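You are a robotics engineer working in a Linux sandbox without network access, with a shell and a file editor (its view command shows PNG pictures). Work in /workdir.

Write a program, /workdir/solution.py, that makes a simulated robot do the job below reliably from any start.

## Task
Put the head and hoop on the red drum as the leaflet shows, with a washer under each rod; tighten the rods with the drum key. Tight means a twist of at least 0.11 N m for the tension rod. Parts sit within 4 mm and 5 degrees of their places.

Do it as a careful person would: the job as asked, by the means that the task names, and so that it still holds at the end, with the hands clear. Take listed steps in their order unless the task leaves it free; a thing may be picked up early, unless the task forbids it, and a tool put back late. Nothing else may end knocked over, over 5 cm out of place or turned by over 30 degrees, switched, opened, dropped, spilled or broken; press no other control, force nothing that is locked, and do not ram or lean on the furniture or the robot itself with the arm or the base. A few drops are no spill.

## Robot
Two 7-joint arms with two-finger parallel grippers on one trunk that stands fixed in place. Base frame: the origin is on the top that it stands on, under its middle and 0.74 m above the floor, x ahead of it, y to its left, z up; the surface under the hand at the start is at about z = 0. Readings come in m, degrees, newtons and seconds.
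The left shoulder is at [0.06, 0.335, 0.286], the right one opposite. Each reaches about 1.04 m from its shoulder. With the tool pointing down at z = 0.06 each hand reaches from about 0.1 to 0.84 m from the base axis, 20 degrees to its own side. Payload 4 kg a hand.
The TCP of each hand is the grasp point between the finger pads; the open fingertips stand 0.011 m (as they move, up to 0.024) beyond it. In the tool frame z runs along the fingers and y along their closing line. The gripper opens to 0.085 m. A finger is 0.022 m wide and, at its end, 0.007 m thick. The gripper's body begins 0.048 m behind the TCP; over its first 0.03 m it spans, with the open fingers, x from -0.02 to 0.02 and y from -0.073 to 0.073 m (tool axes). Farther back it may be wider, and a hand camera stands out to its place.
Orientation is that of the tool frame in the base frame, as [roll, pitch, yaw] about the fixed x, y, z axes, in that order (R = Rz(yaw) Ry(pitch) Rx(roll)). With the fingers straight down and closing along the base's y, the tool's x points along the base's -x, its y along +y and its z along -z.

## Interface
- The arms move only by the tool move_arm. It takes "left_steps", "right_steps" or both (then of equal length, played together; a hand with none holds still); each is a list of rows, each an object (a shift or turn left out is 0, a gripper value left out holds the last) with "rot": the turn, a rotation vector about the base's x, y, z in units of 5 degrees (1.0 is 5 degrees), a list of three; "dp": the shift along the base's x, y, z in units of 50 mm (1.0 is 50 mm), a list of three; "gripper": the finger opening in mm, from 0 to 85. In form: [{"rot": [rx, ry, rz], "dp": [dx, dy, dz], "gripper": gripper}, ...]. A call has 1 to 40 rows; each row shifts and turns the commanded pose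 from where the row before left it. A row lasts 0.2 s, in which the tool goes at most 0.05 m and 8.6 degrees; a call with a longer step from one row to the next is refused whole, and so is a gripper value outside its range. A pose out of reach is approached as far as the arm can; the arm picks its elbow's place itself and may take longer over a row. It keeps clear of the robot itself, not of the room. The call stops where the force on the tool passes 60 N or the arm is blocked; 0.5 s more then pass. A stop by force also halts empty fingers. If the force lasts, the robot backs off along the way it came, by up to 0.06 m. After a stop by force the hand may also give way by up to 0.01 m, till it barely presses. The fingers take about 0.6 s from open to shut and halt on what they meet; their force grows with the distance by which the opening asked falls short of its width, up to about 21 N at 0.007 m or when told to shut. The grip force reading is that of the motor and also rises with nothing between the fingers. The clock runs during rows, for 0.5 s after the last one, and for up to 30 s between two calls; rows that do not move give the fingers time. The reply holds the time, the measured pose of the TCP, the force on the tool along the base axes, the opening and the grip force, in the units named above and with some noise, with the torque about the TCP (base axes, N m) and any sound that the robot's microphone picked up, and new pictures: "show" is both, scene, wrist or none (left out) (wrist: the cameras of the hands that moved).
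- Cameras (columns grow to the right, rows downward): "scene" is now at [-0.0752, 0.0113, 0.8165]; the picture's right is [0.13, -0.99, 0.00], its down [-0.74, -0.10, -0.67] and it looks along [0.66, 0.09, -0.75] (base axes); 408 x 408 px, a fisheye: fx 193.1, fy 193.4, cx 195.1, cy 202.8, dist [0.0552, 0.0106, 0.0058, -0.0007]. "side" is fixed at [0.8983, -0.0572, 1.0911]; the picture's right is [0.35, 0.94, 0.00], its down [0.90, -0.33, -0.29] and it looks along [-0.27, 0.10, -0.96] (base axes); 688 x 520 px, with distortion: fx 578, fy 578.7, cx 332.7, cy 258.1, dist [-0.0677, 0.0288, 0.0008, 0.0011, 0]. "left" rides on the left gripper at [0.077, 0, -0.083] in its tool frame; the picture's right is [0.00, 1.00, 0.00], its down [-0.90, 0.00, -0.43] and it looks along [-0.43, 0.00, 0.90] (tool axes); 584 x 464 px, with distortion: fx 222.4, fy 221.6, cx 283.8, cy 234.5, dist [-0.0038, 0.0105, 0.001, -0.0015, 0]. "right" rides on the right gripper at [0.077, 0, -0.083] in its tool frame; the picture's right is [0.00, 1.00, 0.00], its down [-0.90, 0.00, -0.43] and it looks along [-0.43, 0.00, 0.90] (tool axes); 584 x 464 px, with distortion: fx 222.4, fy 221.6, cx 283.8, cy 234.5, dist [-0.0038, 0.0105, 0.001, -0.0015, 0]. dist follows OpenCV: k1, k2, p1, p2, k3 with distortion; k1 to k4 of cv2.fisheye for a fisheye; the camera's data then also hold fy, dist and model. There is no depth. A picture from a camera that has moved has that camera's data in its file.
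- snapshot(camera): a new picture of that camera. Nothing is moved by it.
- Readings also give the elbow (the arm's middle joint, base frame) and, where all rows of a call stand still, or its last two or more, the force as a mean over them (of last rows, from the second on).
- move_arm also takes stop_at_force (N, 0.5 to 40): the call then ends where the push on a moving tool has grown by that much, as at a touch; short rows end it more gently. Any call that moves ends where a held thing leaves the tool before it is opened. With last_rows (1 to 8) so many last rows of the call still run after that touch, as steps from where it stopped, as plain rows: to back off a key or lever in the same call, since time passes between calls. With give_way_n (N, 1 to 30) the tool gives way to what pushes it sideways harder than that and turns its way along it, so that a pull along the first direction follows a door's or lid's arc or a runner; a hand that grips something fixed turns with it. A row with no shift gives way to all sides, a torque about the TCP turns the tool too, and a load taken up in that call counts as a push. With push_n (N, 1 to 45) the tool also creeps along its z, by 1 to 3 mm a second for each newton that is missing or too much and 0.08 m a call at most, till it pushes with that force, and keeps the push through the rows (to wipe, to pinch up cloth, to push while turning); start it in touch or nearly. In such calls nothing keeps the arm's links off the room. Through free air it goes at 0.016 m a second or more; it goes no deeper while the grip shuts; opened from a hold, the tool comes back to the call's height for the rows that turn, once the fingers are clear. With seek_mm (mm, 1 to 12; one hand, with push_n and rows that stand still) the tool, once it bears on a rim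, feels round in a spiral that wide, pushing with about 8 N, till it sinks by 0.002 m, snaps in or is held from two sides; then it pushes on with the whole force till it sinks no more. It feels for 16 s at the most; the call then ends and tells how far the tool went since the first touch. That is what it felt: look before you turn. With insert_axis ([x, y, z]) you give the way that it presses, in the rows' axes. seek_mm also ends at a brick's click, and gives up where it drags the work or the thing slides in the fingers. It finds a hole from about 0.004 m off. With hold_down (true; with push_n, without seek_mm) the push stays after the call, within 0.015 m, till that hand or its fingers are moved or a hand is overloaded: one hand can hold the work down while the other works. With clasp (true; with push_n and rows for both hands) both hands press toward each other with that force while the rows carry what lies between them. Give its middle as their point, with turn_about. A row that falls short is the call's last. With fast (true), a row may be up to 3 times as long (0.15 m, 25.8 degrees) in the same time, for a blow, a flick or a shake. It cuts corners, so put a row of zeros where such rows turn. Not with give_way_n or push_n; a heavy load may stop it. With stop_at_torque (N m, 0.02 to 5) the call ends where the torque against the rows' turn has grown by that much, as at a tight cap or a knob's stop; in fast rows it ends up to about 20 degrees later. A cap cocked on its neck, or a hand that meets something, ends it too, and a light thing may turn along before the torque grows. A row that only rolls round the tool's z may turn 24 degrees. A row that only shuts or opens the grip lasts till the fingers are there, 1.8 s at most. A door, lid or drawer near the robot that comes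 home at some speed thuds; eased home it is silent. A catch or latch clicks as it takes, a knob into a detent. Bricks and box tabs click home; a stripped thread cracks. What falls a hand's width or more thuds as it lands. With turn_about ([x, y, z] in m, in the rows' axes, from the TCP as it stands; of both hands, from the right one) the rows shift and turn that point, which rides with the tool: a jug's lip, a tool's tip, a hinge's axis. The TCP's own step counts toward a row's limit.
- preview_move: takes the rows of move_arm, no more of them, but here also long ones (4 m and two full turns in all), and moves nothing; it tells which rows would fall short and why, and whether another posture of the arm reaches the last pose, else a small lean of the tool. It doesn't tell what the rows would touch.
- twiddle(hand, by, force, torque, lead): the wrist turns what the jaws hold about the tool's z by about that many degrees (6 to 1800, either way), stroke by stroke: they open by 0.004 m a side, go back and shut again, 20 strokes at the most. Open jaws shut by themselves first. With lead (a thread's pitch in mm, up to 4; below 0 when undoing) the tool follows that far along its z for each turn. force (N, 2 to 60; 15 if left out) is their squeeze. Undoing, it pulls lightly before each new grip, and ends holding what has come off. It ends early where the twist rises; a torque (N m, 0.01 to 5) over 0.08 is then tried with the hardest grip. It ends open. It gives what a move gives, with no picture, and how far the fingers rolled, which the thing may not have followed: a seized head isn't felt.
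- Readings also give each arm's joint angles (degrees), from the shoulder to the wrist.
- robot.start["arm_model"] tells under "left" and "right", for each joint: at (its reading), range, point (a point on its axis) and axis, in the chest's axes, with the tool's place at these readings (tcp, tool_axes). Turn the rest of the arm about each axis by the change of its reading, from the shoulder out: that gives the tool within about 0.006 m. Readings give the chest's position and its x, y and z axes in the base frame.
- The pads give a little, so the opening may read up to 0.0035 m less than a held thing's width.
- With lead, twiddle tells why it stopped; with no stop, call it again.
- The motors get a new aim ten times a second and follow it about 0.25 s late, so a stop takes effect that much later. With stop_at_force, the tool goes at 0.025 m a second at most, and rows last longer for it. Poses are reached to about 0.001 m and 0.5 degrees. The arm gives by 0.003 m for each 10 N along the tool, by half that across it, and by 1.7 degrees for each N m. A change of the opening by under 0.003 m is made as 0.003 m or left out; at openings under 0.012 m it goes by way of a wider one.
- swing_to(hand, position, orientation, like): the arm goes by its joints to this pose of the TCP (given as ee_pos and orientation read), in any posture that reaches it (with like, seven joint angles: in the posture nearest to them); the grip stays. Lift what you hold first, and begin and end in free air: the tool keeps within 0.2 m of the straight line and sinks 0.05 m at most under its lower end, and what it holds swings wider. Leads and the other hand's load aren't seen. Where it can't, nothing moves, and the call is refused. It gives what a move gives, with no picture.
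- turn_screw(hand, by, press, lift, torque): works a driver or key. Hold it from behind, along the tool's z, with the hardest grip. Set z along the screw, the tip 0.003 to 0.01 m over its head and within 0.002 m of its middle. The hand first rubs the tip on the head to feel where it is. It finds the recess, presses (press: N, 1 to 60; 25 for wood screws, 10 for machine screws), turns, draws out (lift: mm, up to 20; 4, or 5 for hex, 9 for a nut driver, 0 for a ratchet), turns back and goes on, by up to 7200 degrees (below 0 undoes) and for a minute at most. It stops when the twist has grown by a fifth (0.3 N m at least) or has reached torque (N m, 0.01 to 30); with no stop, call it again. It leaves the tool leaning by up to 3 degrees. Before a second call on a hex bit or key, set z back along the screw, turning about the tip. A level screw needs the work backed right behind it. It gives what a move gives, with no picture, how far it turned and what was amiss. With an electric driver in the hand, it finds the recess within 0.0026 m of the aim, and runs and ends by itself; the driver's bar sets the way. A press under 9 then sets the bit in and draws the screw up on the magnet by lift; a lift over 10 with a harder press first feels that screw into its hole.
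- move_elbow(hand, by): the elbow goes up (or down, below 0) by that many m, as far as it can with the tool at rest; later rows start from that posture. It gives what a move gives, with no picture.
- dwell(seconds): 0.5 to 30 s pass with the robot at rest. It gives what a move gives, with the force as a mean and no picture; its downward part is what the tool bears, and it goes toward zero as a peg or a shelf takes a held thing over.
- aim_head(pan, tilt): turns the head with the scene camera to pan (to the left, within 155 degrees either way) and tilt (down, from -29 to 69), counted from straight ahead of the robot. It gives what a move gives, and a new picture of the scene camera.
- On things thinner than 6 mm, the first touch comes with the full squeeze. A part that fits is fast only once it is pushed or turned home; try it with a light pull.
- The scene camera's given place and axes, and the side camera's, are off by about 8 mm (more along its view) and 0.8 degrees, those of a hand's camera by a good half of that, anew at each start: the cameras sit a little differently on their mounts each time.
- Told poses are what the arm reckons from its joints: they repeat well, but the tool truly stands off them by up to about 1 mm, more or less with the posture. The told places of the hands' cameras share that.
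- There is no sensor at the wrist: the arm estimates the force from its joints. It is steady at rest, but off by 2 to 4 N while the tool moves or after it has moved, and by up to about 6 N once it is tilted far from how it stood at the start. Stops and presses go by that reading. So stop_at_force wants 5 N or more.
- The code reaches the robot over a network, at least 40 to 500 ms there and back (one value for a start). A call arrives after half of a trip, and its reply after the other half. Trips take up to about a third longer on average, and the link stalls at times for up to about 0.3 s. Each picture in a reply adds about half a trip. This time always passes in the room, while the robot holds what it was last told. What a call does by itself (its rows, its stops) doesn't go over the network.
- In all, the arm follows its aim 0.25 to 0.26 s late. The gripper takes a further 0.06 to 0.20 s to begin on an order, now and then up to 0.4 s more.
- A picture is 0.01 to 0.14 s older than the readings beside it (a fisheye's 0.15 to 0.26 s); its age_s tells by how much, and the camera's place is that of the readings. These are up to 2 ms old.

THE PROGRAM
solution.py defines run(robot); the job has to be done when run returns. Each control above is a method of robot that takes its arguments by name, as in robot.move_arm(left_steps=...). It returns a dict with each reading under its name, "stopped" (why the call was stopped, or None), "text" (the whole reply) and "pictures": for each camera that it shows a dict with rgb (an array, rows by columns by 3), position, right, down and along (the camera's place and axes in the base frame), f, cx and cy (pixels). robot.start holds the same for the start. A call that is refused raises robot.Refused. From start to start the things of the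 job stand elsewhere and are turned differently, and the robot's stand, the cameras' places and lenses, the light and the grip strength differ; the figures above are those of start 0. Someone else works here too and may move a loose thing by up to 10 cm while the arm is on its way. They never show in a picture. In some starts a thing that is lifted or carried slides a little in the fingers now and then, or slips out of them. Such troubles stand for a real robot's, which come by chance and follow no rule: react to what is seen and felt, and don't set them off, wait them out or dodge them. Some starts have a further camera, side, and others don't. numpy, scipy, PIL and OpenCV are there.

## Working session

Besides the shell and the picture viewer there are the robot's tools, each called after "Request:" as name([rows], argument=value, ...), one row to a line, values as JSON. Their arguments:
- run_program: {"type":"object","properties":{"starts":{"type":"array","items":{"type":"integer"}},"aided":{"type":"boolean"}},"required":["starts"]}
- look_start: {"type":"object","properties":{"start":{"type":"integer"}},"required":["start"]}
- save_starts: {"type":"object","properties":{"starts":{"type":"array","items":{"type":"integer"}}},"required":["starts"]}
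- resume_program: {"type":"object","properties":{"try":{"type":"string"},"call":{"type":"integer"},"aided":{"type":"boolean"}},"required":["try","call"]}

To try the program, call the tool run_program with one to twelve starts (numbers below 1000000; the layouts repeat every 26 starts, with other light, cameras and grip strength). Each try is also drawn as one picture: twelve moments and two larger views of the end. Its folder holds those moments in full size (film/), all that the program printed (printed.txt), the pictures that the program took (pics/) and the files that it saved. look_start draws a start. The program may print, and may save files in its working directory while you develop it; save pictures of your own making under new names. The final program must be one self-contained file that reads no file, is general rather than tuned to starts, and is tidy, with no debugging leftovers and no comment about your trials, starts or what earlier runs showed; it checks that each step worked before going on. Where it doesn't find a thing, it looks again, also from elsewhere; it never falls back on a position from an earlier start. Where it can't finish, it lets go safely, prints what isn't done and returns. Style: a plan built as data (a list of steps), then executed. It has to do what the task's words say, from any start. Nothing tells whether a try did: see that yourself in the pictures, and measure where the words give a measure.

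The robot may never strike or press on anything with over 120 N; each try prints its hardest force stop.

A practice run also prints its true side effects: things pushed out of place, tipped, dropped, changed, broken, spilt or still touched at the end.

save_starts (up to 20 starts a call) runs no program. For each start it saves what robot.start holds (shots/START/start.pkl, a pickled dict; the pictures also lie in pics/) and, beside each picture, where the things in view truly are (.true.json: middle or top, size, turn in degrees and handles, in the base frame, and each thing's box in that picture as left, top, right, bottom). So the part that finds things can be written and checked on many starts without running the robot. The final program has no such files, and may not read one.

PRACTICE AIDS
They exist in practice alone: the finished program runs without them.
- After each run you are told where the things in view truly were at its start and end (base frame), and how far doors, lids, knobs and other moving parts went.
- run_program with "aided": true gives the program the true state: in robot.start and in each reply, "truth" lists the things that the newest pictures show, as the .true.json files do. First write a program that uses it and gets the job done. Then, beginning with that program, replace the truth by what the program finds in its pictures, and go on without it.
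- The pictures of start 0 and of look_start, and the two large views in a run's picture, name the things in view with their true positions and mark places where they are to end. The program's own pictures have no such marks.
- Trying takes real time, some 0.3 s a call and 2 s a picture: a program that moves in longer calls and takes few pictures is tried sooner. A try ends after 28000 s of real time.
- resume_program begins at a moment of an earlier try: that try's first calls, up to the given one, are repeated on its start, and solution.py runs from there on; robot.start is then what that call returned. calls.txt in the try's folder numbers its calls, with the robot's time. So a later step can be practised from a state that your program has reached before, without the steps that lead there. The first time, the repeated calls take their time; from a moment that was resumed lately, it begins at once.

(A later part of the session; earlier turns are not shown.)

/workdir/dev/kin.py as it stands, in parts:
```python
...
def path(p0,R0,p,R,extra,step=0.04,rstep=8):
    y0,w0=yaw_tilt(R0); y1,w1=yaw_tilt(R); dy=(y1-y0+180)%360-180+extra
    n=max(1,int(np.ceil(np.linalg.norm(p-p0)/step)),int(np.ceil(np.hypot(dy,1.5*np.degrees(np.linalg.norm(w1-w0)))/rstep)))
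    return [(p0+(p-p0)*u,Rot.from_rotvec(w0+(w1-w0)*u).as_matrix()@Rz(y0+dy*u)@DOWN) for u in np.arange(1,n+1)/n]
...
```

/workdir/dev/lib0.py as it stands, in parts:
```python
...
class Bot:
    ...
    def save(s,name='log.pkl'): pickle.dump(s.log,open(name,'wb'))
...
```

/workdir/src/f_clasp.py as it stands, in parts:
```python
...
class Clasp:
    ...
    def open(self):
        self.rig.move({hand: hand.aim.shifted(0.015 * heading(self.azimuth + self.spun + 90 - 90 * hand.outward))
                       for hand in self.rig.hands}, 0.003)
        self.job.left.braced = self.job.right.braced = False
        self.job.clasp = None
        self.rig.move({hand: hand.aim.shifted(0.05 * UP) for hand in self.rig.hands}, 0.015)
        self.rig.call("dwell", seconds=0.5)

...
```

```bash
cd /workdir && cat src/b_view.py src/c_rig.py
```

```text
# ---------------------------------------------------------------- pictures

def sample(image, pixels):
    flat = pixels.reshape(-1, 2).astype(np.float32)
    padded = np.resize(flat, (-(-len(flat) // 512), 512, 2))
    values = cv2.remap(image, padded, None, cv2.INTER_LINEAR, borderMode=cv2.BORDER_REPLICATE)
    return values.reshape(-1, *image.shape[2:])[:len(flat)].reshape(pixels.shape[:-1] + image.shape[2:])


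class View:
    """A hand camera's picture with the place it was taken from."""

    def __init__(self, picture, pose, opening, mount):
        self.picture, self.pose, self.opening = picture, pose, opening
        self.rgb = picture["rgb"].astype(np.float32)
        self.log = np.log(self.rgb + 15)
        told = np.array([picture["right"], picture["down"], picture["along"]], float).T
        self.told = np.array(picture["position"], float), Rotation.from_matrix(told).as_matrix()
        self.tensors = {}
        self.remount(mount)
        self.open_sight = self.outside_gripper()

    def remount(self, mount):
        """Correct the told camera pose by a shift and a turn (rad) in the camera's axes."""
        self.mount, (place, axes) = mount, self.told
        self.eye = place + axes @ mount[:3]
        self.frame = axes @ Rotation.from_rotvec(mount[3:]).as_matrix()

    def project(self, points):
        c = (points - self.eye) @ self.frame
        depth = np.maximum(c[..., 2], 1e-3)
        x, y = np.clip(c[..., 0] / depth, -3, 3), np.clip(c[..., 1] / depth, -3, 3)
        k1, k2, p1, p2, k3 = self.picture["dist"]
        r2 = x * x + y * y
        flat = np.minimum(r2, 3.2)
        gain = 1 + flat * (k1 + flat * (k2 + flat * k3))
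        u = x * gain + 2 * p1 * x * y + p2 * (r2 + 2 * x * x)
        v = y * gain + p1 * (r2 + 2 * y * y) + 2 * p2 * x * y
        p = self.picture
        return np.stack([p["f"] * u + p["cx"], p["fy"] * v + p["cy"]], -1)

    def outside_gripper(self):
        """Mask of the pixels that the hand's own gripper leaves free."""
        half, tip = self.opening / 2, fingertip(self.opening)
        finger = [(0.0125, half - 0.001, tip + 0.001), (0.0125, half + 0.009, tip + 0.001),
                  (0.0135, half - 0.001, tip - 0.04), (0.0135, half + 0.014, tip - 0.03)]
        links = [(0.02, half, tip - 0.04), (0.015, half + 0.022, tip - 0.036), (0.012, half / 2 + 0.044, -0.03),
                 (0.012, half / 2 + 0.044, -0.065), (0.02, 0.011, -0.056), (0.02, 0.03, -0.07)]
        palm = [(0.019, 0.0, -0.05), (0.019, 0.03, -0.05), (0.035, 0.0, -0.078), (0.035, 0.03, -0.078)]
        mask = np.zeros(self.rgb.shape[:2], np.uint8)
        mask[4:-4, 4:-4] = 1
        for corners in (finger, links, palm):
            for side in (1, -1):
                body = np.array([(x * s, y * side, z) for x, y, z in corners for s in (1, -1)])
                pixels = self.project(self.pose.point(body)).astype(np.int32)
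                cv2.fillConvexPoly(mask, cv2.convexHull(pixels), 0)
        return cv2.erode(mask, np.ones((3, 3), np.uint8)).astype(np.float32)

    def sees(self, points):
        return sample(self.open_sight, self.project(points)) > 0.99

    def trace(self, outline):
        """Pixels of an outline and its unit normals in the picture."""
        pixels = self.project(outline[..., :3])
        along = self.project(outline[..., :3] + 2e-4 * outline[..., 3:]) - pixels
        along /= np.linalg.norm(along, axis=-1, keepdims=True) + 1e-12
        return pixels, np.stack([along[..., 1], -along[..., 0]], -1)

    def tensor(self, blur):
        """Colour structure tensor, scaled so that faint and strong edges count nearly alike."""
        if blur not in self.tensors:
            smooth = cv2.GaussianBlur(self.log, (0, 0), blur)
            gx, gy = (cv2.Scharr(smooth, -1, *d) * (blur + 0.7) / 32 for d in ((1, 0), (0, 1)))
            parts = np.dstack([(gx * gx).sum(2), (gx * gy).sum(2), (gy * gy).sum(2)])
            size = np.sqrt(parts[..., 0] + parts[..., 2])
            floor = 0.04 + 0.6 * cv2.dilate(size, np.ones((3, 3), np.uint8))
            self.tensors[blur] = parts / ((size + 1e-4) * floor)[..., None] * self.open_sight[..., None]
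        return self.tensors[blur]

    def edges(self, outline, blur=0.7):
        """For each outline point, about 1 on an edge that runs its way, and 0 on average elsewhere."""
        pixels, n = self.trace(outline)
        t = sample(self.tensor(blur), pixels)
        across = t[..., 0] * n[..., 0] ** 2 + 2 * t[..., 1] * n[..., 0] * n[..., 1] + t[..., 2] * n[..., 1] ** 2
        whole = t[..., 0] + t[..., 2]
        return across * (across / (whole + 1e-6)) ** 2 - 0.31 * whole

    def colours(self, points):
        return sample(self.rgb, self.project(points))

    def dark_line(self, outline, reach, width):
        """Where a dark line of this width crosses the outline's normals, within `reach` pixels."""
        pixels, normals = self.trace(outline)
        depth = np.median((outline[:, :3] - self.eye) @ self.frame[:, 2])
        blur = np.clip(2.0 * self.picture["f"] * width / depth, 3.5, 10.0)
        steps = np.arange(-reach - 6, reach + 6.01, 0.25)
        across = sample(self.log.mean(2), pixels[:, None] + normals[:, None] * steps[:, None])
        ridge = gaussian_filter1d(across, blur, axis=1, order=2, mode="nearest") * blur ** 2
        rows, best = np.arange(len(ridge)), ridge[:, 26:-26].argmax(1) + 26
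        a, b, c = (ridge[rows, best + k] for k in (-1, 0, 1))
        offset = steps[best] + 0.125 * (a - c) / np.minimum(a - 2 * b + c, -1e-9)
        good = self.sees(outline[:, :3]) & (abs(offset) < reach - 0.6) & (b > 0.01)
        return pixels + normals * offset[:, None], normals, good


def agreement(views, outline_in, blur=0.7):
    """Mean edge response of `outline_in(view)` over the points that the views see."""
    total, count = 0.0, 0
    for view in views:
        outline = outline_in(view)
        total += view.edges(outline, blur).sum()
        count += view.sees(outline[:, :3]).sum()
    return total / max(count, 1)


def fit(views, model, guess, steps, blurs=(1.5, 0.7)):
    """Move `guess` so that the outlines `model(values, view)` lie on edges; also give the match."""
    values, steps = np.array(guess, float), np.array(steps, float)
    for blur in blurs:
        def cost(change):
            moved = values + change * steps
            return -sum(view.edges(model(moved, view), blur).sum() for view in views)
        simplex = np.vstack([np.zeros(len(values)), np.eye(len(values)) * blur])
        found = minimize(cost, simplex[0], method="Nelder-Mead",
                         options={"initial_simplex": simplex, "xatol": 0.03, "fatol": 0.02, "maxfev": 500})
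        values = values + found.x * steps
    return values, agreement(views, lambda view: model(values, view))


def grid(centre, reach, step, z=0.0):
    """Level grid of points within `reach` (one value, or one each for x and y) of a centre."""
    rx, ry = np.broadcast_to(reach, 2)
    xs, ys = (np.arange(-round(r / step), round(r / step) + 1) * step for r in (rx, ry))
    return level(centre, z) + np.stack(np.meshgrid(xs, ys, [0.0], indexing="ij"), -1).reshape(-1, 3)


def search(views, outline, origins, blur, count=1):
    """The origins, well apart and best first, at which an outline meets the most edges."""
    shifts = np.hstack([origins, np.zeros_like(origins)])
    scores = np.concatenate([sum(view.edges(outline + part[:, None], blur).sum(1) for view in views)
                             for part in np.array_split(shifts, -(-len(shifts) // 500))])
    best = []
    for _ in range(count):
        best.append(origins[scores.argmax()])
        scores[np.linalg.norm(origins - best[-1], axis=1) < 0.012] = -np.inf
    return best


def unhidden(outline, view, centre, discs):
    """The outline without the points that level discs (radius, z) around `centre` hide from a view."""
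    points, keep = outline[:, :3], np.ones(len(outline), bool)
    for radius, z in discs:
        crossing = points + (view.eye - points) * ((z - points[:, 2]) / (view.eye[2] - points[:, 2]))[:, None]
        keep &= (points[:, 2] > z - 0.0005) | (np.linalg.norm(crossing[:, :2] - centre[:2], axis=1) > radius)
    return outline[keep]


# ---------------------------------------------------------------- room and arms

def gripper_points(opening):
    """Points on the hull of a gripper and its camera, in the tool's axes."""
    half, tip = opening / 2, fingertip(opening)
    knuckle = 0.0635 + 0.225 * half
    profile = [(0.011, half, tip), (0.011, half + 0.007, tip), (0.011, half, tip - 0.012),
               (0.011, half + 0.008, tip - 0.012), (0.011, half, tip - 0.024), (0.0135, half + 0.012, tip - 0.024),
               (0.0135, half + 0.018, tip - 0.038), (0.0195, half + 0.004, tip - 0.042),
               (0.0195, half + 0.004, tip - 0.056), (0.0195, half / 2 + 0.04, -0.042),
               (0.02, 0.0, -0.048), (0.02, 0.015, -0.048), (0.02, 0.03, -0.048), (0.02, knuckle, -0.06),
               (0.038, 0.0, -0.078), (0.032, 0.03, -0.078), (0.02, knuckle, -0.078),
               (0.045, 0.0, -0.14), (0.032, 0.032, -0.14)]
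    hull = [(x * s, y * side, z) for x, y, z in profile for s in (1, 0, -1) for side in (1, -1)]
    camera = [(x, y, z) for x, z in ((0.058, -0.09), (0.096, -0.072), (0.107, -0.095)) for y in (-0.022, 0, 0.022)]
    return np.array(hull + camera)


def from_post(points, centre, radius, top):
    """Distance of points from an upright cylinder; below 0 inside it."""
    out, up = np.linalg.norm(points[..., :2] - centre[:2], axis=-1) - radius, points[..., 2] - top
    return np.hypot(np.maximum(out, 0), np.maximum(up, 0)) + np.minimum(np.maximum(out, up), 0)


def from_box(points, centre, edges):
    """Distance of points from a box with these three edges; below 0 inside it."""
    sizes = np.linalg.norm(edges, axis=1)
    beyond = abs((points - centre) @ edges.T) / sizes - sizes / 2
    return np.linalg.norm(np.maximum(beyond, 0), axis=-1) + np.minimum(beyond.max(-1), 0)


def between(start, end, step, step_turn, extra_turn=0.0):
    """Poses from `start` to `end`; the turn about the vertical may go the long way round."""
    (side0, lean0), (side1, lean1) = side_and_lean(start.axes), side_and_lean(end.axes)
    swing = wrap(side1 - side0) + extra_turn
    count = int(np.ceil(max(norm(end.at - start.at) / step, np.hypot(swing, 1.3 * norm(lean1 - lean0)) / step_turn, 1)))
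    return [Pose(start.at + (end.at - start.at) * u, turn(lean0 + (lean1 - lean0) * u) @ tool_axes(side0 + swing * u))
            for u in np.arange(1, count + 1) / count]


def row(shift=(0.0, 0.0, 0.0), spin=(0.0, 0.0, 0.0)):
    return {"dp": [float(x) / 0.05 for x in shift], "rot": [float(x) / 5 for x in spin]}


class Rig:
    """The robot, with its newest readings."""

    def __init__(self, robot):
        self.robot, self.readings = robot, robot.start
        self.left, self.right = self.hands = [Hand(self, name) for name in ("left", "right")]

    def call(self, control, **arguments):
        try:
            self.readings = getattr(self.robot, control)(**arguments)
        except self.robot.Refused as refusal:
            raise Trouble(f"the robot refused a move ({refusal})") from refusal
        for hand in self.hands:
            hand.check_aim()
        if "left the tool" in (self.readings["stopped"] or ""):
            raise Trouble("a part slipped from the fingers")
        return self.readings["stopped"]

    def play(self, paths, opening=None, **options):
        """Take each hand through its poses, in step; tell why it stopped early, if it did."""
        count = max(map(len, paths.values()))
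        for first in range(0, count, 40):
            steps = {}
            for hand, poses in paths.items():
                poses = [hand.aim] + (poses + poses[-1:] * count)[first:min(first + 40, count)]
                if norm(poses[1].at - poses[0].at) > 0.049:
                    raise Trouble(f"the {hand.name} hand fell behind on its way")
                rows = [row(b.at - a.at, rotvec(b.axes @ a.axes.T)) for a, b in zip(poses, poses[1:])]
                if opening is not None:
                    rows[0]["gripper"] = 1000 * min(opening, WIDE_OPEN)
                steps[hand.name + "_steps"], hand.aim = rows, poses[-1]
            stopped = self.call("move_arm", **steps, **options)
            if stopped:
                for hand in paths:
                    hand.aim = hand.pose
                return stopped
        return None

    def move(self, goals, step=0.04, opening=None, **options):
        paths = {hand: between(hand.aim, goal, step, 8.0) for hand, goal in goals.items()}
        return self.play(paths, opening, **options)


class Hand:
    """One arm with its gripper and camera."""

    def __init__(self, rig, name):
        self.rig, self.name, self.outward = rig, name, 1 if name == "left" else -1
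        model, chest = rig.readings["arm_model"][name], np.array(rig.readings["chest position"])
        self.zero, self.limits = np.array(model["at"]), np.array(model["range"])[:, 1]
        self.pivots, self.hinges = np.array(model["point"]) + chest, np.array(model["axis"])
        self.hinges /= np.linalg.norm(self.hinges, axis=1, keepdims=True)
        self.home = Pose(np.array(model["tcp"]) + chest, Rotation.from_matrix(np.array(model["tool_axes"]).T).as_matrix())
        self.shoulder = self.pivots[1]
        self.mount, self.braced = np.zeros(6), False
        self.aim = self.pose

    def read(self, what):
        return np.array(self.rig.readings[f"{self.name}_{what}"], float)

    @property
    def pose(self):
        return Pose(self.read("ee_pos"), Rotation.from_euler("xyz", self.read("orientation"), degrees=True).as_matrix())

    @property
    def opening(self):
        return float(self.read("grip_width"))

    @property
    def wrist(self):
        """The last joint's angle, counted so that it grows as the tool rolls clockwise."""
        return self.outward * float(self.read("joint angles")[6])

    def check_aim(self):
        """Rows count from the commanded pose, which the robot resets where the arm fell short of it."""
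        pose = self.pose
        if norm(pose.at - self.aim.at) > (0.015 if self.braced else 0.005) or norm(rotvec(pose.axes @ self.aim.axes.T)) > 2.5:
            self.aim = pose

    def spare_reach(self, pose):
        return REACH - norm(pose.at - WRIST * pose.axes[:, 2] - self.shoulder)

    def within_reach(self, pose):
        """The pose, drawn level toward the shoulder as far as needed."""
        wrist = pose.at - WRIST * pose.axes[:, 2] - self.shoulder
        excess = norm(wrist[:2]) - np.sqrt(max(REACH ** 2 - wrist[2] ** 2, 0.0))
        return pose.shifted(-max(excess, 0.0) * heading(bearing(wrist)))

    def wrist_angles(self, poses):
        """The last joint's angle at each pose of a path, foreseen from the arm's model."""
        q, angles = self.read("joint angles"), []
        for pose in poses:
            for _ in range(3):
                spin, shift, pivots, hinges = np.eye(3), np.zeros(3), [], []
                for pivot, hinge, joint in zip(self.pivots, self.hinges, turn(self.hinges * (q - self.zero)[:, None])):
                    pivots.append(spin @ pivot + shift)
                    hinges.append(spin @ hinge)
                    shift, spin = shift + spin @ (pivot - joint @ pivot), spin @ joint
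                at, hinges = spin @ self.home.at + shift, np.array(hinges)
                error = np.r_[pose.at - at, 0.3 * np.radians(rotvec(pose.axes @ (spin @ self.home.axes).T))]
                jacobian = np.vstack([np.cross(hinges, at - pivots).T, 0.3 * hinges.T])
                q = q + np.degrees(jacobian.T @ np.linalg.solve(jacobian @ jacobian.T + 1e-4 * np.eye(6), error))
                q[3] = max(q[3], 3.0)
            angles.append(q[6])
        return np.array(angles)

    def route(self, goal, height=0.0, then=()):
        """Up to `height`, across, and down to the goal, turning the way that the wrist allows."""
        start = self.aim
        height = height if norm(level(goal.at - start.at)) > 0.065 or abs(wrap(goal.side - start.side)) > 15 else min(height, max(start.at[2], goal.at[2]))
        rise, over = (pose.shifted(max(height - pose.at[2], 0.0) * UP) for pose in (start, goal))
        up = between(start, rise, 0.03, 8.0) + [rise] if rise.at[2] > start.at[2] + 0.001 else []
        down = [over] + between(over, goal, 0.025, 8.0) if over.at[2] > goal.at[2] + 0.001 else []
        ways = [[self.within_reach(pose) for pose in up + between(rise, over, 0.04, 8.0, extra) + down]
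                for extra in (0.0, 360.0, -360.0) if abs(wrap(goal.side - start.side) + extra) < 365]
        return min(ways, key=lambda way: len(way) + 10 * max(abs(self.wrist_angles(way + list(then))).max(), 176))

    def travel(self, goal, height=0.0, opening=None, then=()):
        way = self.route(goal, height, then)
        stopped = self.rig.play({self: way + way[-1:] * 2}, opening)
        if stopped:
            raise Trouble(f"the {self.name} hand was stopped on its way ({stopped})")
        if norm(self.pose.at - way[-1].at) > 0.02:
            raise Trouble(f"the {self.name} hand did not get there")
        self.rebase()

    def rebase(self):
        """In free air, count the next rows from where the tool really is."""
        if norm(self.pose.at - self.aim.at) > 0.0012:
            self.aim = Pose(self.pose.at, self.aim.axes)

    def move(self, goal, step=0.04, opening=None, **options):
        return self.rig.move({self: goal}, step, opening, **options)

    def rise(self, by, step=0.01, **options):
        return self.move(self.within_reach(self.aim.shifted(by * UP)), step, **options)

    def settle(self, goal, tip, within=0.0005):
        """Bring a point of the tool to its place by the readings; a small hop each time frees the joints."""
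        for _ in range(3):
            error = goal.point(tip) - self.pose.point(tip)
            if norm(error[:2]) < within and abs(error[2]) < 0.001:
                break
            aim = Pose(self.aim.at + (error if norm(error) > 0.002 else 0.6 * error), goal.axes)
            hop = aim.shifted(0.002 * UP)
            self.rig.play({self: between(self.aim, hop, 0.01, 4.0) + [hop, aim]})

    def feel(self, goal, force=6.0, step=0.002):
        """Go gently toward a pose; tell whether something was touched."""
        return bool(self.move(goal, step, stop_at_force=force))

    def grip(self, opening):
        self.rig.play({self: [self.aim]}, opening)
        return self.opening

    def look(self):
        picture = self.rig.robot.snapshot(camera=self.name)["pictures"][self.name]
        return View(picture, self.pose, self.opening, self.mount)

    def look_from(self, pose, height=CRUISE, opening=None):
        self.travel(pose, height, opening)
        return self.look()

    def park(self):
        goal = Pose(np.array([0.45, 0.42 * self.outward, 0.28]), tool_axes(0.0))
        if norm(self.aim.at - goal.at) > 0.01:
            self.travel(goal, CRUISE)

    def unwind(self):
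        """Swing an arm whose shoulder is turned far round into the usual posture."""
        if abs(self.read("joint angles")[0]) > 90:
            goal = Pose(np.array([0.50, 0.42 * self.outward, 0.38]), tool_axes(0.0))
            self.travel(goal, goal.at[2])
            self.rig.call("swing_to", hand=self.name, position=goal.at.tolist(), orientation=[180, 0, 0], like=USUAL_POSTURE)
            self.aim = self.pose
```

```bash
cd /workdir && cat src/e_job.py src/h_key.py
```

```text
# ---------------------------------------------------------------- what is known of the workplace

class Job:
    """The robot and what it has found out so far."""

    def __init__(self, robot):
        self.rig = Rig(robot)
        self.left, self.right = self.rig.hands
        self.leaflet = self.rack = self.stand = self.drum = self.head = None
        self.ring = None  # the middle of the ring on the head, once the head is on the shell
        self.clasp = self.held = self.pinch = None
        self.drum_shape = [(SHELL_RADIUS, SHELL_TOP)]
        self.lug_top = LUG_TOP
        self.washers, self.rods = {}, {}
        self.key, self.key_on, self.key_flip = None, None, 0.0

    def station(self, index):
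        """Heading of a lug from the drum's middle."""
        return self.drum.yaw + 90 * index

    def lug(self, index, z=0.0):
        return level(self.drum.at, z) + LUG_CIRCLE * heading(self.station(index))

    def slot(self, along):
        """A place on the rack's middle line, measured from the first washer."""
        return self.rack.at + along * heading(self.rack.yaw + 90)

    def posts(self, drum=True):
        """Upright cylinders (foot, radius, top) that enclose the stand, the rack and the drum."""
        posts = [(self.stand, STAND_RADIUS, HEAD_ON_STAND + HEAD_TALL)]
        posts += [(self.slot(along), RACK_HALF + 0.0015, RACK_TOP) for along in np.arange(*RACK_ENDS, 0.015)]
        posts += [(self.slot(RACK_PITCH * k), ROD_COLLAR[0], ROD_LONG) for k in range(4 + len(self.rods), 8)]
        posts += [(self.slot(KEY_SLOT), KEY_WING[0] / 2, RACK_TOP + KEY_TALL)]
        if drum:
            posts += [(self.drum.at, radius, top) for radius, top in self.drum_shape]
            posts += [(self.lug(k), 0.013, ROD_SEAT + ROD_LONG if k in self.rods else self.lug_top) for k in range(4)]
        return posts

    @property
    def leaflet_face(self):
        return self.leaflet.put(np.hstack([LEAFLET_FACE, LEAFLET_FACE]))[:, :3]

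    def gaps(self, points, drum=True):
        """The distance of each point from the things that must not be bumped."""
        face = self.leaflet_face
        width, slope = face[1] - face[0], face[3] - face[0]
        depth = 0.1 * np.cross(width, slope) / norm(width) / norm(slope)
        return np.min([from_box(points, face.mean(0) - depth / 2, np.array([width, slope, depth])),
                       *(from_post(points, *post) for post in self.posts(drum))], 0)

    def alone(self, hand):
        """This hand, with the other one out of its way."""
        for other in self.rig.hands:
            if other is not hand:
                other.park()
        return hand

    def on_side(self, point):
        return self.left if point[1] > 0 else self.right

    def nearest(self, pose):
        return max(self.rig.hands, key=lambda hand: hand.spare_reach(pose))


def seek(hand, stations, finder, what):
    """Look from one station after another until the finder has a result."""
    views = []
    for pose in stations:
        views.append(hand.look_from(pose, min(pose.at[2], 0.3)))
        found = finder(views[-2:])
        if found is not None:
            return found
    raise Trouble(f"{what} was not found")


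def overviews(hand, first_y):
    """High viewpoints over the workplace, beginning near a given side of it."""
    ys = sorted((-0.22, 0.0, 0.22), key=lambda y: abs(y - first_y))
    return [viewpoint((x, y, z), side * -hand.outward) for x, z, side in ((0.46, 0.44, 20), (0.42, 0.46, 75))
            for y in ys if y * hand.outward > -0.1]


def above(centre, hand, z, count=3):
    """Viewpoints straight over a round thing, with the fingers on different sides."""
    away = bearing(centre - hand.shoulder)
    return [viewpoint(level(centre, z) - 0.015 * heading(away + a), away + a) for a in (35, -45, 0)[:count]]


def around(centre, hand):
    """Viewpoints over the drum's edge, from which its lugs show beside the head."""
    away = bearing(centre - hand.shoulder)
    return [viewpoint(level(centre, 0.32) + 0.11 * heading(away + a), away + a / 3) for a in (90, 180, -90)]


def across(ring, hand):
    """Viewpoints that look slantwise across the drum from two sides, so that heights show."""
    away = bearing(ring - hand.shoulder)
    return [viewpoint(ring + 0.17 * UP + 0.06 * heading(away + a), away + a, CAMERA_PITCH) for a in (70, -70)]


def calibrate(hand, ring):
    """Measure how the camera sits on its hand by turning it over the head's ring; give the ring's middle."""
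    away = bearing(ring - hand.shoulder)
    stations = [(100, 0.10, 0.0), (0, 0.10, 0.0), (-100, 0.10, 0.0), (-100, 0.045, 0.0), (0, 0.045, 0.0),
                (0, 0.07, -0.06), (100, 0.045, 0.0), (100, 0.07, -0.06), (100, 0.07, 0.03)]
    views = [hand.look_from(Pose(ring + up * UP + out * heading(away + a), tool_axes(away + a)), CRUISE if k == 0 else 0.0, WIDE_OPEN)
             for k, (a, up, out) in enumerate(stations)]
    hand.mount, ring = solve_mount(views, ring)
    return ring


def locate_head(job):
    def on_stand(views):
        return find_head(views[-1], HEAD_ON_STAND)
    job.head = Spot(level(seek(job.alone(job.right), overviews(job.right, -0.22), on_stand, "the head"), HEAD_ON_STAND))


def measure_right_camera(job):
    job.head.at = calibrate(job.alone(job.right), job.head.at + HEAD_TALL * UP) - HEAD_TALL * UP
    job.stand = level(job.head.at)


def locate_furnishings(job):
    hand = job.alone(job.right)
    stations = [viewpoint(eye, side) for eye, side in (((0.42, -0.16, 0.46), 80), ((0.42, 0.10, 0.46), 70),
                                                       ((0.50, 0.0, 0.44), 20), ((0.38, -0.05, 0.46), 100))]

    def both(views):
        found = (find_leaflet(views), find_rack(views), find_shell(views)) if len(views) > 1 else (None,)
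        return None if any(thing is None for thing in found) else found
    job.leaflet, job.rack, shell = seek(hand, stations, both, "the leaflet, the rack or the shell")
    job.drum = Spot(shell)


def locate_shell(job):
    """The bare shell and its lugs, from straight above; if it is no longer there, look for it."""
    hand = job.alone(job.right)
    for _ in range(3):
        views = [hand.look_from(pose, CRUISE, WIDE_OPEN) for pose in above(job.drum.at, hand, 0.335, 2)]
        centre = find_shell(views, (job.drum.at, 0.016))
        yaw = None if centre is None else find_lugs(views, centre)
        if yaw is not None:
            job.drum, job.ring = Spot(centre, yaw), level(centre, SKIN)
            return
        job.drum = Spot(seek(hand, overviews(hand, 0.0), find_shell, "the shell"))
    raise Trouble("the shell's lugs were not found")


def locate_drum(job, hand):
    """The drum with the head on it, looked for anew; what stands on it has moved with it."""
    ring = seek(hand, overviews(hand, job.drum.at[1]), lambda views: find_head(views[-1], HEAD_SEAT, (job.drum.at, 0.16)), "the drum")
    views = [hand.look_from(pose, CRUISE) for pose in above(ring, hand, 0.335, 2)]
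    rings = [found for view in views if (found := find_ring(view, level(ring, job.ring[2]))) is not None]
    if not rings:
        raise Trouble("the drum is no longer where it was")
    centre, yaws = level(np.mean(rings, 0)), job.drum.yaw + np.arange(-45, 45, 0.5)
    if norm(centre - level(job.ring)) < 0.003:
        return
    if job.lug_top == EAR_SEAT:
        yaw = find_ears(views, Spot(centre + HOOP_SEAT * UP), yaws, 0.06)
    else:
        yaw = find_lugs(views + [hand.look_from(pose, CRUISE) for pose in around(centre, hand)], centre, job.drum_shape, yaws)
    if yaw is None:
        raise Trouble("the drum's lugs were not found")
    for part in [*job.washers.values(), *job.rods.values(), *filter(None, [job.key])]:
        part.at, part.yaw = centre + turn((yaw - job.drum.yaw) * UP) @ (part.at - job.drum.at), part.yaw + yaw - job.drum.yaw
    job.drum, job.ring = Spot(centre, yaw), level(centre, job.ring[2])


# ---------------------------------------------------------------- the key

KEY_CLEAR, KEY_LOOSE = 0.056, 0.013  # an opening clear of the wing, and one that drives it without dragging the drum
KEY_SLACK, LOOSE_SLACK, KEY_GIVE = 6.5, 20.0, 10.0  # degrees of play on a rod and in loose fingers, and of give per N m
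KEY_TRIES = [(0.0, 0.0, 0.0), (0.0012, 0.0, 0.0), (-0.0012, 0.0, 0.0), (0.0, 0.001, 0.0), (0.0, -0.001, 0.0),
             (0.0, 0.0, 11.0), (0.0, 0.0, -11.0), (0.0025, 0.0, 0.0), (-0.0025, 0.0, 0.0),
             (0.0, 0.0, 23.0), (0.0, 0.0, -23.0), (0.0, 0.0, 35.0), (0.0, 0.0, -35.0), (0.0, 0.0, 45.0)]
WING_TOP = [(x, KEY_TALL) for x in np.linspace(-0.018, 0.018, 30)]  # smooth in a picture
WING_GLINT = [(0.0212, 0.0397), (0.0220, 0.0392), (0.0227, 0.0383)]  # the rounding, which mirrors the room
RUN_IN, TIGHT_STEP = 2130.0, 8.0  # the turn that leaves a collar just over its washer, and the steps after it
TWIST = 0.22  # N m, twice what counts as tight


@dataclass
class KeySeat(Spot):
    """Where the key was left on a rod, with the rod's number."""
    index: int = 0


def wing_ends(eye):
    """The two rounded ends of the key's wing, as seen from an eye in line with it."""
    caps = []
    for x, z, out, spread in ((0.020, 0.028, 1, 65), (-0.020, 0.037, -1, 40)):
        sight = (x, 0.0, z) - eye * (1, 0, 1)
        axes = np.array([out * np.cross(sight, (0.0, 1.0, 0.0)) / norm(sight), (0.0, 1.0, 0.0), (0.0, 0.0, 0.0)])
        cap = arc(0.0033, 0.0, 11, -spread, spread, (-0.0003, 0.0))
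        caps.append(np.hstack([cap[:, :3] @ axes + (x, 0.0, z), cap[:, 3:] @ axes]))
    return np.vstack(caps)


def key_offset(view, grasp, direction, offsets):
    """By which of these offsets along a direction of the tool the held key sits off its believed place."""
    key = Spot(view.pose.point(grasp.tip), view.pose.side)
    ends = key.put(wing_ends(turn(-key.yaw * UP) @ (view.eye - key.at)))
    top, glint = (key.put(np.array([(x, 0.0, z, 0.0, 1.0, 0.0) for x, z in line])) for line in (WING_TOP, WING_GLINT))
    scores = []
    for aside in (-0.0005, 0.0, 0.0005):
        shifts = np.pad((np.outer(offsets, direction) + (0.0, aside, 0.0)) @ view.pose.axes.T, ((0, 0), (0, 3)))[:, None]
        scores.append(view.edges(ends + shifts).mean(1) + 0.5 * view.edges(glint + shifts).mean(1)
                      - 0.5 * view.edges(top + shifts).max(1).clip(0))
    return offsets[(np.max(scores, 0) - 0.08 * np.minimum((offsets / 0.003) ** 2, 1)).argmax()]


def gauge_key(grasp):
    """Measure where along its wing the fingers hold the key, while it still stands on its seat."""
    grasp.tip[0] += key_offset(grasp.hand.look(), grasp, (1.0, 0.0, 0.0), np.arange(-80, 81) * 0.0001)


def look_past_key(grasp):
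    """A view from the hand that carries the key; it also shows whether the key has slid down."""
    grasp.check()
    view = grasp.hand.look()
    slid = key_offset(view, grasp, UP, np.arange(-20, 121) * 0.0001)
    grasp.tip[2] += slid if slid > 0.0025 else 0.0
    return view


def stroke(pose, angle, shift=np.zeros(3)):
    """Poses that roll a tool clockwise by an angle, with a shift halfway."""
    rolls = [pose.turned(-angle * u, pose.at) for u in np.linspace(0, 1, int(abs(angle) // 23) + 2)]
    half = len(rolls) // 2
    return rolls[1:half + 1] + [roll.shifted(shift) for roll in rolls[half:]]


def roll(hand, angle):
    hand.rig.play({hand: stroke(hand.aim, angle)})


def best_side(hand, foot, sides):
    """The heading of the key's wing from which the wrist has the most room for a half turn."""
    def strain(side):
        pose = KEY.pose(foot + 0.03 * UP, side)
        way = hand.route(pose, CRUISE, stroke(pose, 180))
        return max(abs(hand.wrist_angles(way + stroke(pose, 180))).max(), 150) + 0.2 * len(way)
    return min(sides, key=strain)


def key_reach(job, hand, index):
    return hand.spare_reach(KEY.pose(job.rods[index].socket + 0.012 * UP, 0.0))


def lift_key(job):
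    """Draw the key off its rod; it comes freely only once the twist is taken off it."""
    if job.key_on is None:
        return
    grasp, hand = job.held, job.held.hand
    for back in (KEY_SLACK, 3.0, 3.0, -9.0):
        roll(hand, -back)
        hand.grip(0.0)
        grasp.check()
        gauge_key(grasp)
        seat, load = hand.pose, min(hand.read("contact_force")[2], 2.0)
        stuck = hand.rise(0.018, 0.004, stop_at_force=8) or load - hand.read("contact_force")[2] > 6.5
        grasp.check()
        if stuck and hand.feel(seat) and hand.pose.at[2] > seat.at[2] + 0.004:
            stuck = hand.rise(0.01)
        if not stuck:
            job.key_on = None
            return
        grasp.regrip(seat.point(grasp.tip))
    raise Trouble("the key sticks on a rod")


def seat_key(grasp, seat, side):
    grasp.insert(seat + KEY_SOCKET * UP, side, 0.0022, KEY_SOCKET + 0.004, 8.0, KEY_TRIES)


def key_onto(job, index):
    """Set the held key on a rod."""
    grasp, rod, hand = job.held, job.rods[index], job.alone(job.held.hand)
    lift_key(job)
    side = best_side(hand, rod.socket, rod.yaw + 90 * np.arange(4))
    hover = grasp.pose(rod.socket + 0.026 * UP, side)
    hand.travel(hover.shifted(-0.07 * heading(side)), 0.19, then=stroke(hover, 180))
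    found = locate([look_past_key(grasp)], over_ear(rod_shape, rod, job.station(index)), Spot(rod.at, rod.yaw), 0.008, 0.35)
    if found is None:
        raise Trouble("a rod was not found in its lug")
    rod.at = found.at
    hand.move(grasp.pose(rod.socket + 0.024 * UP, side))
    seat_key(grasp, rod.socket, side)
    job.key_on = index
    grasp.regrip(rod.socket)


def leave_key(job):
    """Let the key stand on the rod below the hand, which is also where one that has slipped is looked for first."""
    index = min(job.rods, key=lambda k: norm(job.rods[k].socket - job.held.foot))
    job.key, job.key_on = KeySeat(job.rods[index].socket, job.held.hand.pose.side + job.key_flip, index=index), None
    let_go(job, 0.025)


def take_key(job, wanted):
    """Take hold of the key: on the rod that it was last on, else on its peg, else where it has fallen."""
    key, home = job.key, KEY.home(job)
    if key is not None:
        hand = job.alone(max(job.rig.hands, key=lambda hand: (min(key_reach(job, hand, key.index), 0.004), hand is wanted)))
        side = best_side(hand, key.at, (key.yaw, key.yaw + 180))
        hand.travel(KEY.pose(key.at + 0.022 * UP, side), CRUISE, KEY.opening)
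        if seize(job, hand, KEY, key.at, side):
            job.key_on, job.key_flip = key.index, key.yaw - side
            return
    job.key_on, job.key_flip, at_peg = None, 0.0, job.nearest(KEY.pose(home.at, 0.0))
    grasp = take(job, job.alone(at_peg), KEY, KEY.racked, home, home.yaw) or retrieve(job, KEY, wanted)
    gauge_key(grasp)
    grasp.hand.rise(0.022, 0.005)
    grasp.check()


def pass_key(job, hand):
    """The other hand takes the key over from a rod that both reach."""
    def both_reach(index):
        return min(*(key_reach(job, hand, index) for hand in job.rig.hands), 0.02) + 0.012 * (index == job.key_on)
    relay = max(job.rods, key=both_reach)
    if relay != job.key_on:
        key_onto(job, relay)
    leave_key(job)
    take_key(job, hand)


class Strokes:
    """Turns of the key on a rod, corrected by how the last ones strayed from the rod's axis."""

    def __init__(self, job, index):
        best = max(job.rig.hands, key=lambda hand: key_reach(job, hand, index))
        if job.held is None:
            take_key(job, best)
        if best is not job.held.hand and key_reach(job, job.held.hand, index) < 0.004:
            pass_key(job, best)
        if job.key_on != index:
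            key_onto(job, index)
        self.job, self.hand, self.rod = job, job.held.hand, job.rods[index]
        self.stray, self.shifted, self.relief = np.zeros((3, 3))

    def error(self):
        return self.rod.socket - self.job.held.foot

    def go_back(self):
        """Let the key stand and turn the open hand back by half a turn."""
        hand = self.hand
        hand.rig.play({hand: [hand.aim] + stroke(hand.aim, -180, -self.shifted - ROD_PITCH / 2 * UP)}, KEY_CLEAR)
        self.shifted, self.job.key_flip = np.zeros(3), self.job.key_flip + 180
        if norm(self.error()) > 0.0013:
            self.stray = self.stray - 0.8 * self.error()
            hand.move(hand.aim.shifted(0.8 * self.error()))

    def turn(self, angle, opening, rest=0, **options):
        """Turn clockwise by an angle, or by as much of it as one stroke gives, with the fingers at an opening."""
        hand, rod = self.hand, self.rod
        if hand.wrist > max(WRIST_END - min(angle, 180), 180 - WRIST_END):
            self.go_back()
        angle, before, wide = min(angle, 180, WRIST_END - hand.wrist), hand.pose.side, hand.opening > KEY_LOOSE + 0.003
        shift, self.relief = self.stray * angle / 180 + self.relief, np.zeros(3)
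        way = [hand.aim] * wide + stroke(hand.aim, angle, shift)
        stopped = hand.rig.play({hand: way + way[-1:] * rest}, opening if wide else None, **options)
        if hand.opening < KEY.width - 0.002:
            raise Trouble("the key is no longer in the fingers")
        done = wrap(before - hand.pose.side - angle / 2) + angle / 2
        rod.turned, rod.yaw = rod.turned + done, hand.pose.side + KEY_SLACK
        rod.at, self.shifted = rod.at - ROD_PITCH * done / 360 * UP, self.shifted + shift
        if done > 170:
            self.stray = self.stray + 0.7 * self.error()
        return stopped

    def release(self):
        """Open the fingers with the arm at rest; the fall of the wrist's torque is the rod's twist."""
        torque, force = self.hand.read("ft_torque"), self.hand.read("contact_force")
        self.hand.grip(KEY.opening)
        self.relief = np.clip(0.0001 * (force - self.hand.read("contact_force")), -0.0005, 0.0005)
        return float(torque[2] - self.hand.read("ft_torque")[2])

    def unwind(self, angle):
        """Turn the open hand back by what the grip gave under the twist."""
        roll(self.hand, -angle)
        self.rod.yaw += angle


def run_down(job, index):
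    """Turn a rod in until its collar is just over the washer."""
    strokes = Strokes(job, index)
    hand = strokes.hand
    hand.grip(KEY_LOOSE)
    for _ in range(30):
        if strokes.rod.turned > RUN_IN - 10:
            hand.grip(0.0)
            return job.held.check()
        if strokes.turn(RUN_IN - strokes.rod.turned, KEY_LOOSE, stop_at_torque=0.45) and (twist := strokes.release()) > TWIST:
            return strokes.unwind(KEY_GIVE * twist + LOOSE_SLACK)
    raise Trouble("a rod does not turn")


def tighten(job, index):
    """Turn a rod on in small steps until it has taken the full twist twice running."""
    strokes, last = Strokes(job, index), 0.0
    for _ in range(60):
        strokes.turn(TIGHT_STEP, 0.0, rest=3)
        twist = strokes.release()
        if min(twist, last + 0.04) > TWIST or twist > 1.6 * TWIST:
            return strokes.unwind(KEY_GIVE * twist)
        last = twist
    raise Trouble("a rod turns without getting tight")


def return_key(job):
    """The key back on its peg, the same way round as it stood."""
    home = KEY.home(job)
    best = job.nearest(KEY.pose(home.at, 0.0))
    if job.held is None:
        take_key(job, best)
    if best is not job.held.hand:
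        pass_key(job, best)
    lift_key(job)
    grasp, side = job.held, home.yaw - job.key_flip
    job.alone(best).travel(grasp.pose(home.at + 0.035 * UP, side), CRUISE)
    peg = locate([look_past_key(grasp)], rack_end, home)
    if peg is None:
        raise Trouble("the key's peg was not found")
    seat_key(grasp, peg.at, side)
    job.key = None
    let_go(job, 0.025)
    if locate([best.look()], key_shape, peg, 0.003) is None:
        raise Trouble("the key does not stand on its peg")
```

```bash
cd /workdir && cat > sheet.py <<'E'
import sys,glob,os
from PIL import Image,ImageDraw
run,out=sys.argv[1],sys.argv[2]; lo,hi=int(sys.argv[3]),int(sys.argv[4])
crop=eval(sys.argv[5]) if len(sys.argv)>5 else (142,100,442,340)
cols=int(sys.argv[6]) if len(sys.argv)>6 else 5
z=float(sys.argv[7]) if len(sys.argv)>7 else 1
fs=[f for f in sorted(glob.glob(f'runs/{run}/pics/*.png'),key=lambda f:int(os.path.basename(f).split('_')[0])) if lo<=int(os.path.basename(f).split('_')[0])<=hi]
w,h=int((crop[2]-crop[0])*z),int((crop[3]-crop[1])*z)
S=Image.new('RGB',(w*cols,h*(-(-len(fs)//cols))))
for i,f in enumerate(fs):
    im=Image.open(f).convert('RGB').crop(crop).resize((w,h),Image.BICUBIC); ImageDraw.Draw(im).text((3,3),os.path.basename(f),fill=(255,255,0)); S.paste(im,(w*(i%cols),h*(i//cols)))
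S.save(out)
E
python3 sheet.py 047_start70 /tmp/s70a.png 141 255; sed -n 125,215p runs/047_start70/calls.txt | tr '\n' ';'
```

```text
125 250.7 s move_arm;126 252.4 s move_arm;127 253.8 s move_arm;128 255.4 s move_arm;129 257.2 s move_arm;130 257.5 s snapshot;131 262.6 s move_arm;132 262.9 s snapshot;133 264.8 s move_arm;134 266.5 s move_arm;135 267.6 s move_arm;136 269.0 s move_arm;137 275.9 s move_arm;138 276.2 s snapshot;139 277.7 s move_arm;140 278.1 s snapshot;141 280.0 s move_arm;142 281.4 s move_arm;143 282.9 s move_arm;144 284.6 s move_arm;145 285.8 s move_arm;146 287.2 s move_arm;147 289.0 s move_arm;148 289.3 s snapshot;149 296.5 s move_arm;150 296.8 s snapshot;151 298.6 s move_arm;152 300.1 s move_arm;153 301.5 s move_arm;154 302.9 s move_arm;155 309.6 s move_arm;156 309.9 s snapshot;157 311.4 s move_arm;158 311.7 s snapshot;159 313.7 s move_arm;160 315.5 s move_arm;161 316.8 s move_arm;162 318.2 s move_arm;163 320.0 s move_arm;164 320.3 s snapshot;165 327.3 s move_arm;166 327.6 s snapshot;167 329.4 s move_arm;168 331.2 s move_arm;169 332.4 s move_arm;170 333.7 s move_arm;171 338.1 s move_arm;172 338.4 s snapshot;173 340.0 s move_arm;174 340.3 s snapshot;175 342.3 s move_arm;176 343.7 s move_arm;177 345.5 s move_arm;178 346.9 s move_arm;179 348.2 s move_arm;180 350.1 s move_arm;181 350.4 s snapshot;182 354.9 s move_arm;183 355.2 s snapshot;184 357.0 s move_arm;185 358.3 s move_arm;186 359.7 s move_arm;187 361.3 s move_arm;188 362.5 s move_arm;189 365.1 s move_arm;190 368.9 s move_arm;191 369.1 s snapshot;192 370.7 s move_arm;193 371.0 s snapshot;194 372.8 s move_arm;195 374.1 s move_arm;196 378.7 s move_arm;197 380.1 s move_arm;198 381.5 s move_arm;199 382.8 s move_arm;200 384.9 s move_arm;201 386.2 s move_arm;202 387.7 s move_arm;203 388.7 s move_arm;204 390.1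 s move_arm;205 391.4 s move_arm;206 392.4 s move_arm;207 393.6 s move_arm;208 395.0 s move_arm;209 396.4 s move_arm;210 398.4 s move_arm;211 399.7 s move_arm;212 401.2 s move_arm;213 402.2 s move_arm;214 403.4 s move_arm;215 404.8 s move_arm;
```

View /tmp/s70a.png

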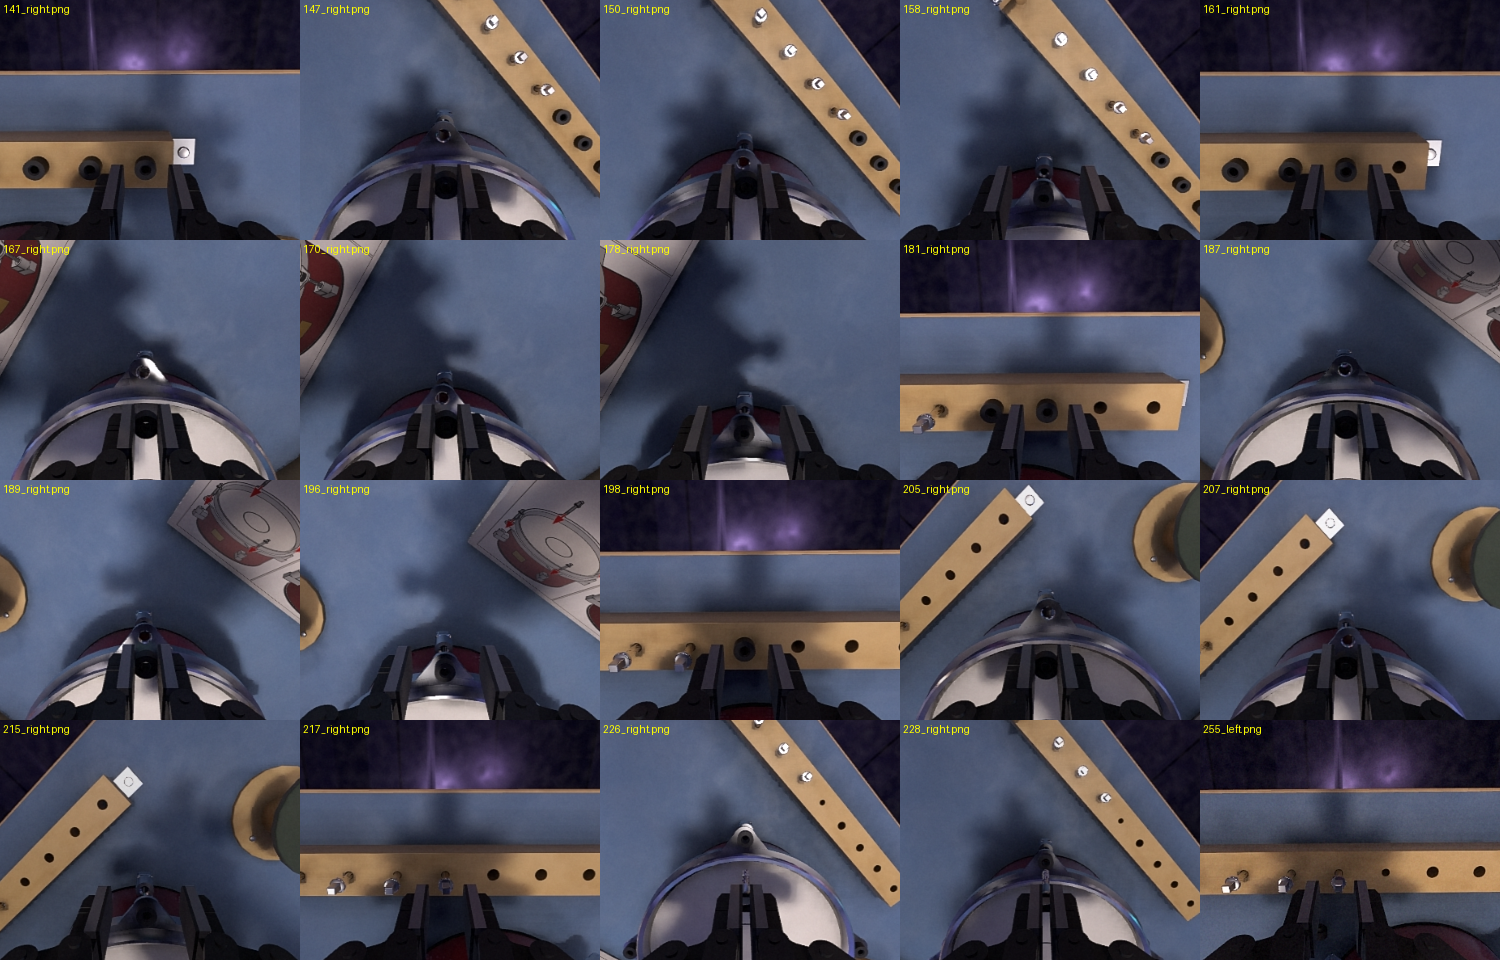

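```bash
cd /workdir && python3 sheet.py 047_start70 /tmp/s70b.png 256 700 "(142,100,442,340)" 6 0.9
```

```text
(no output)
```

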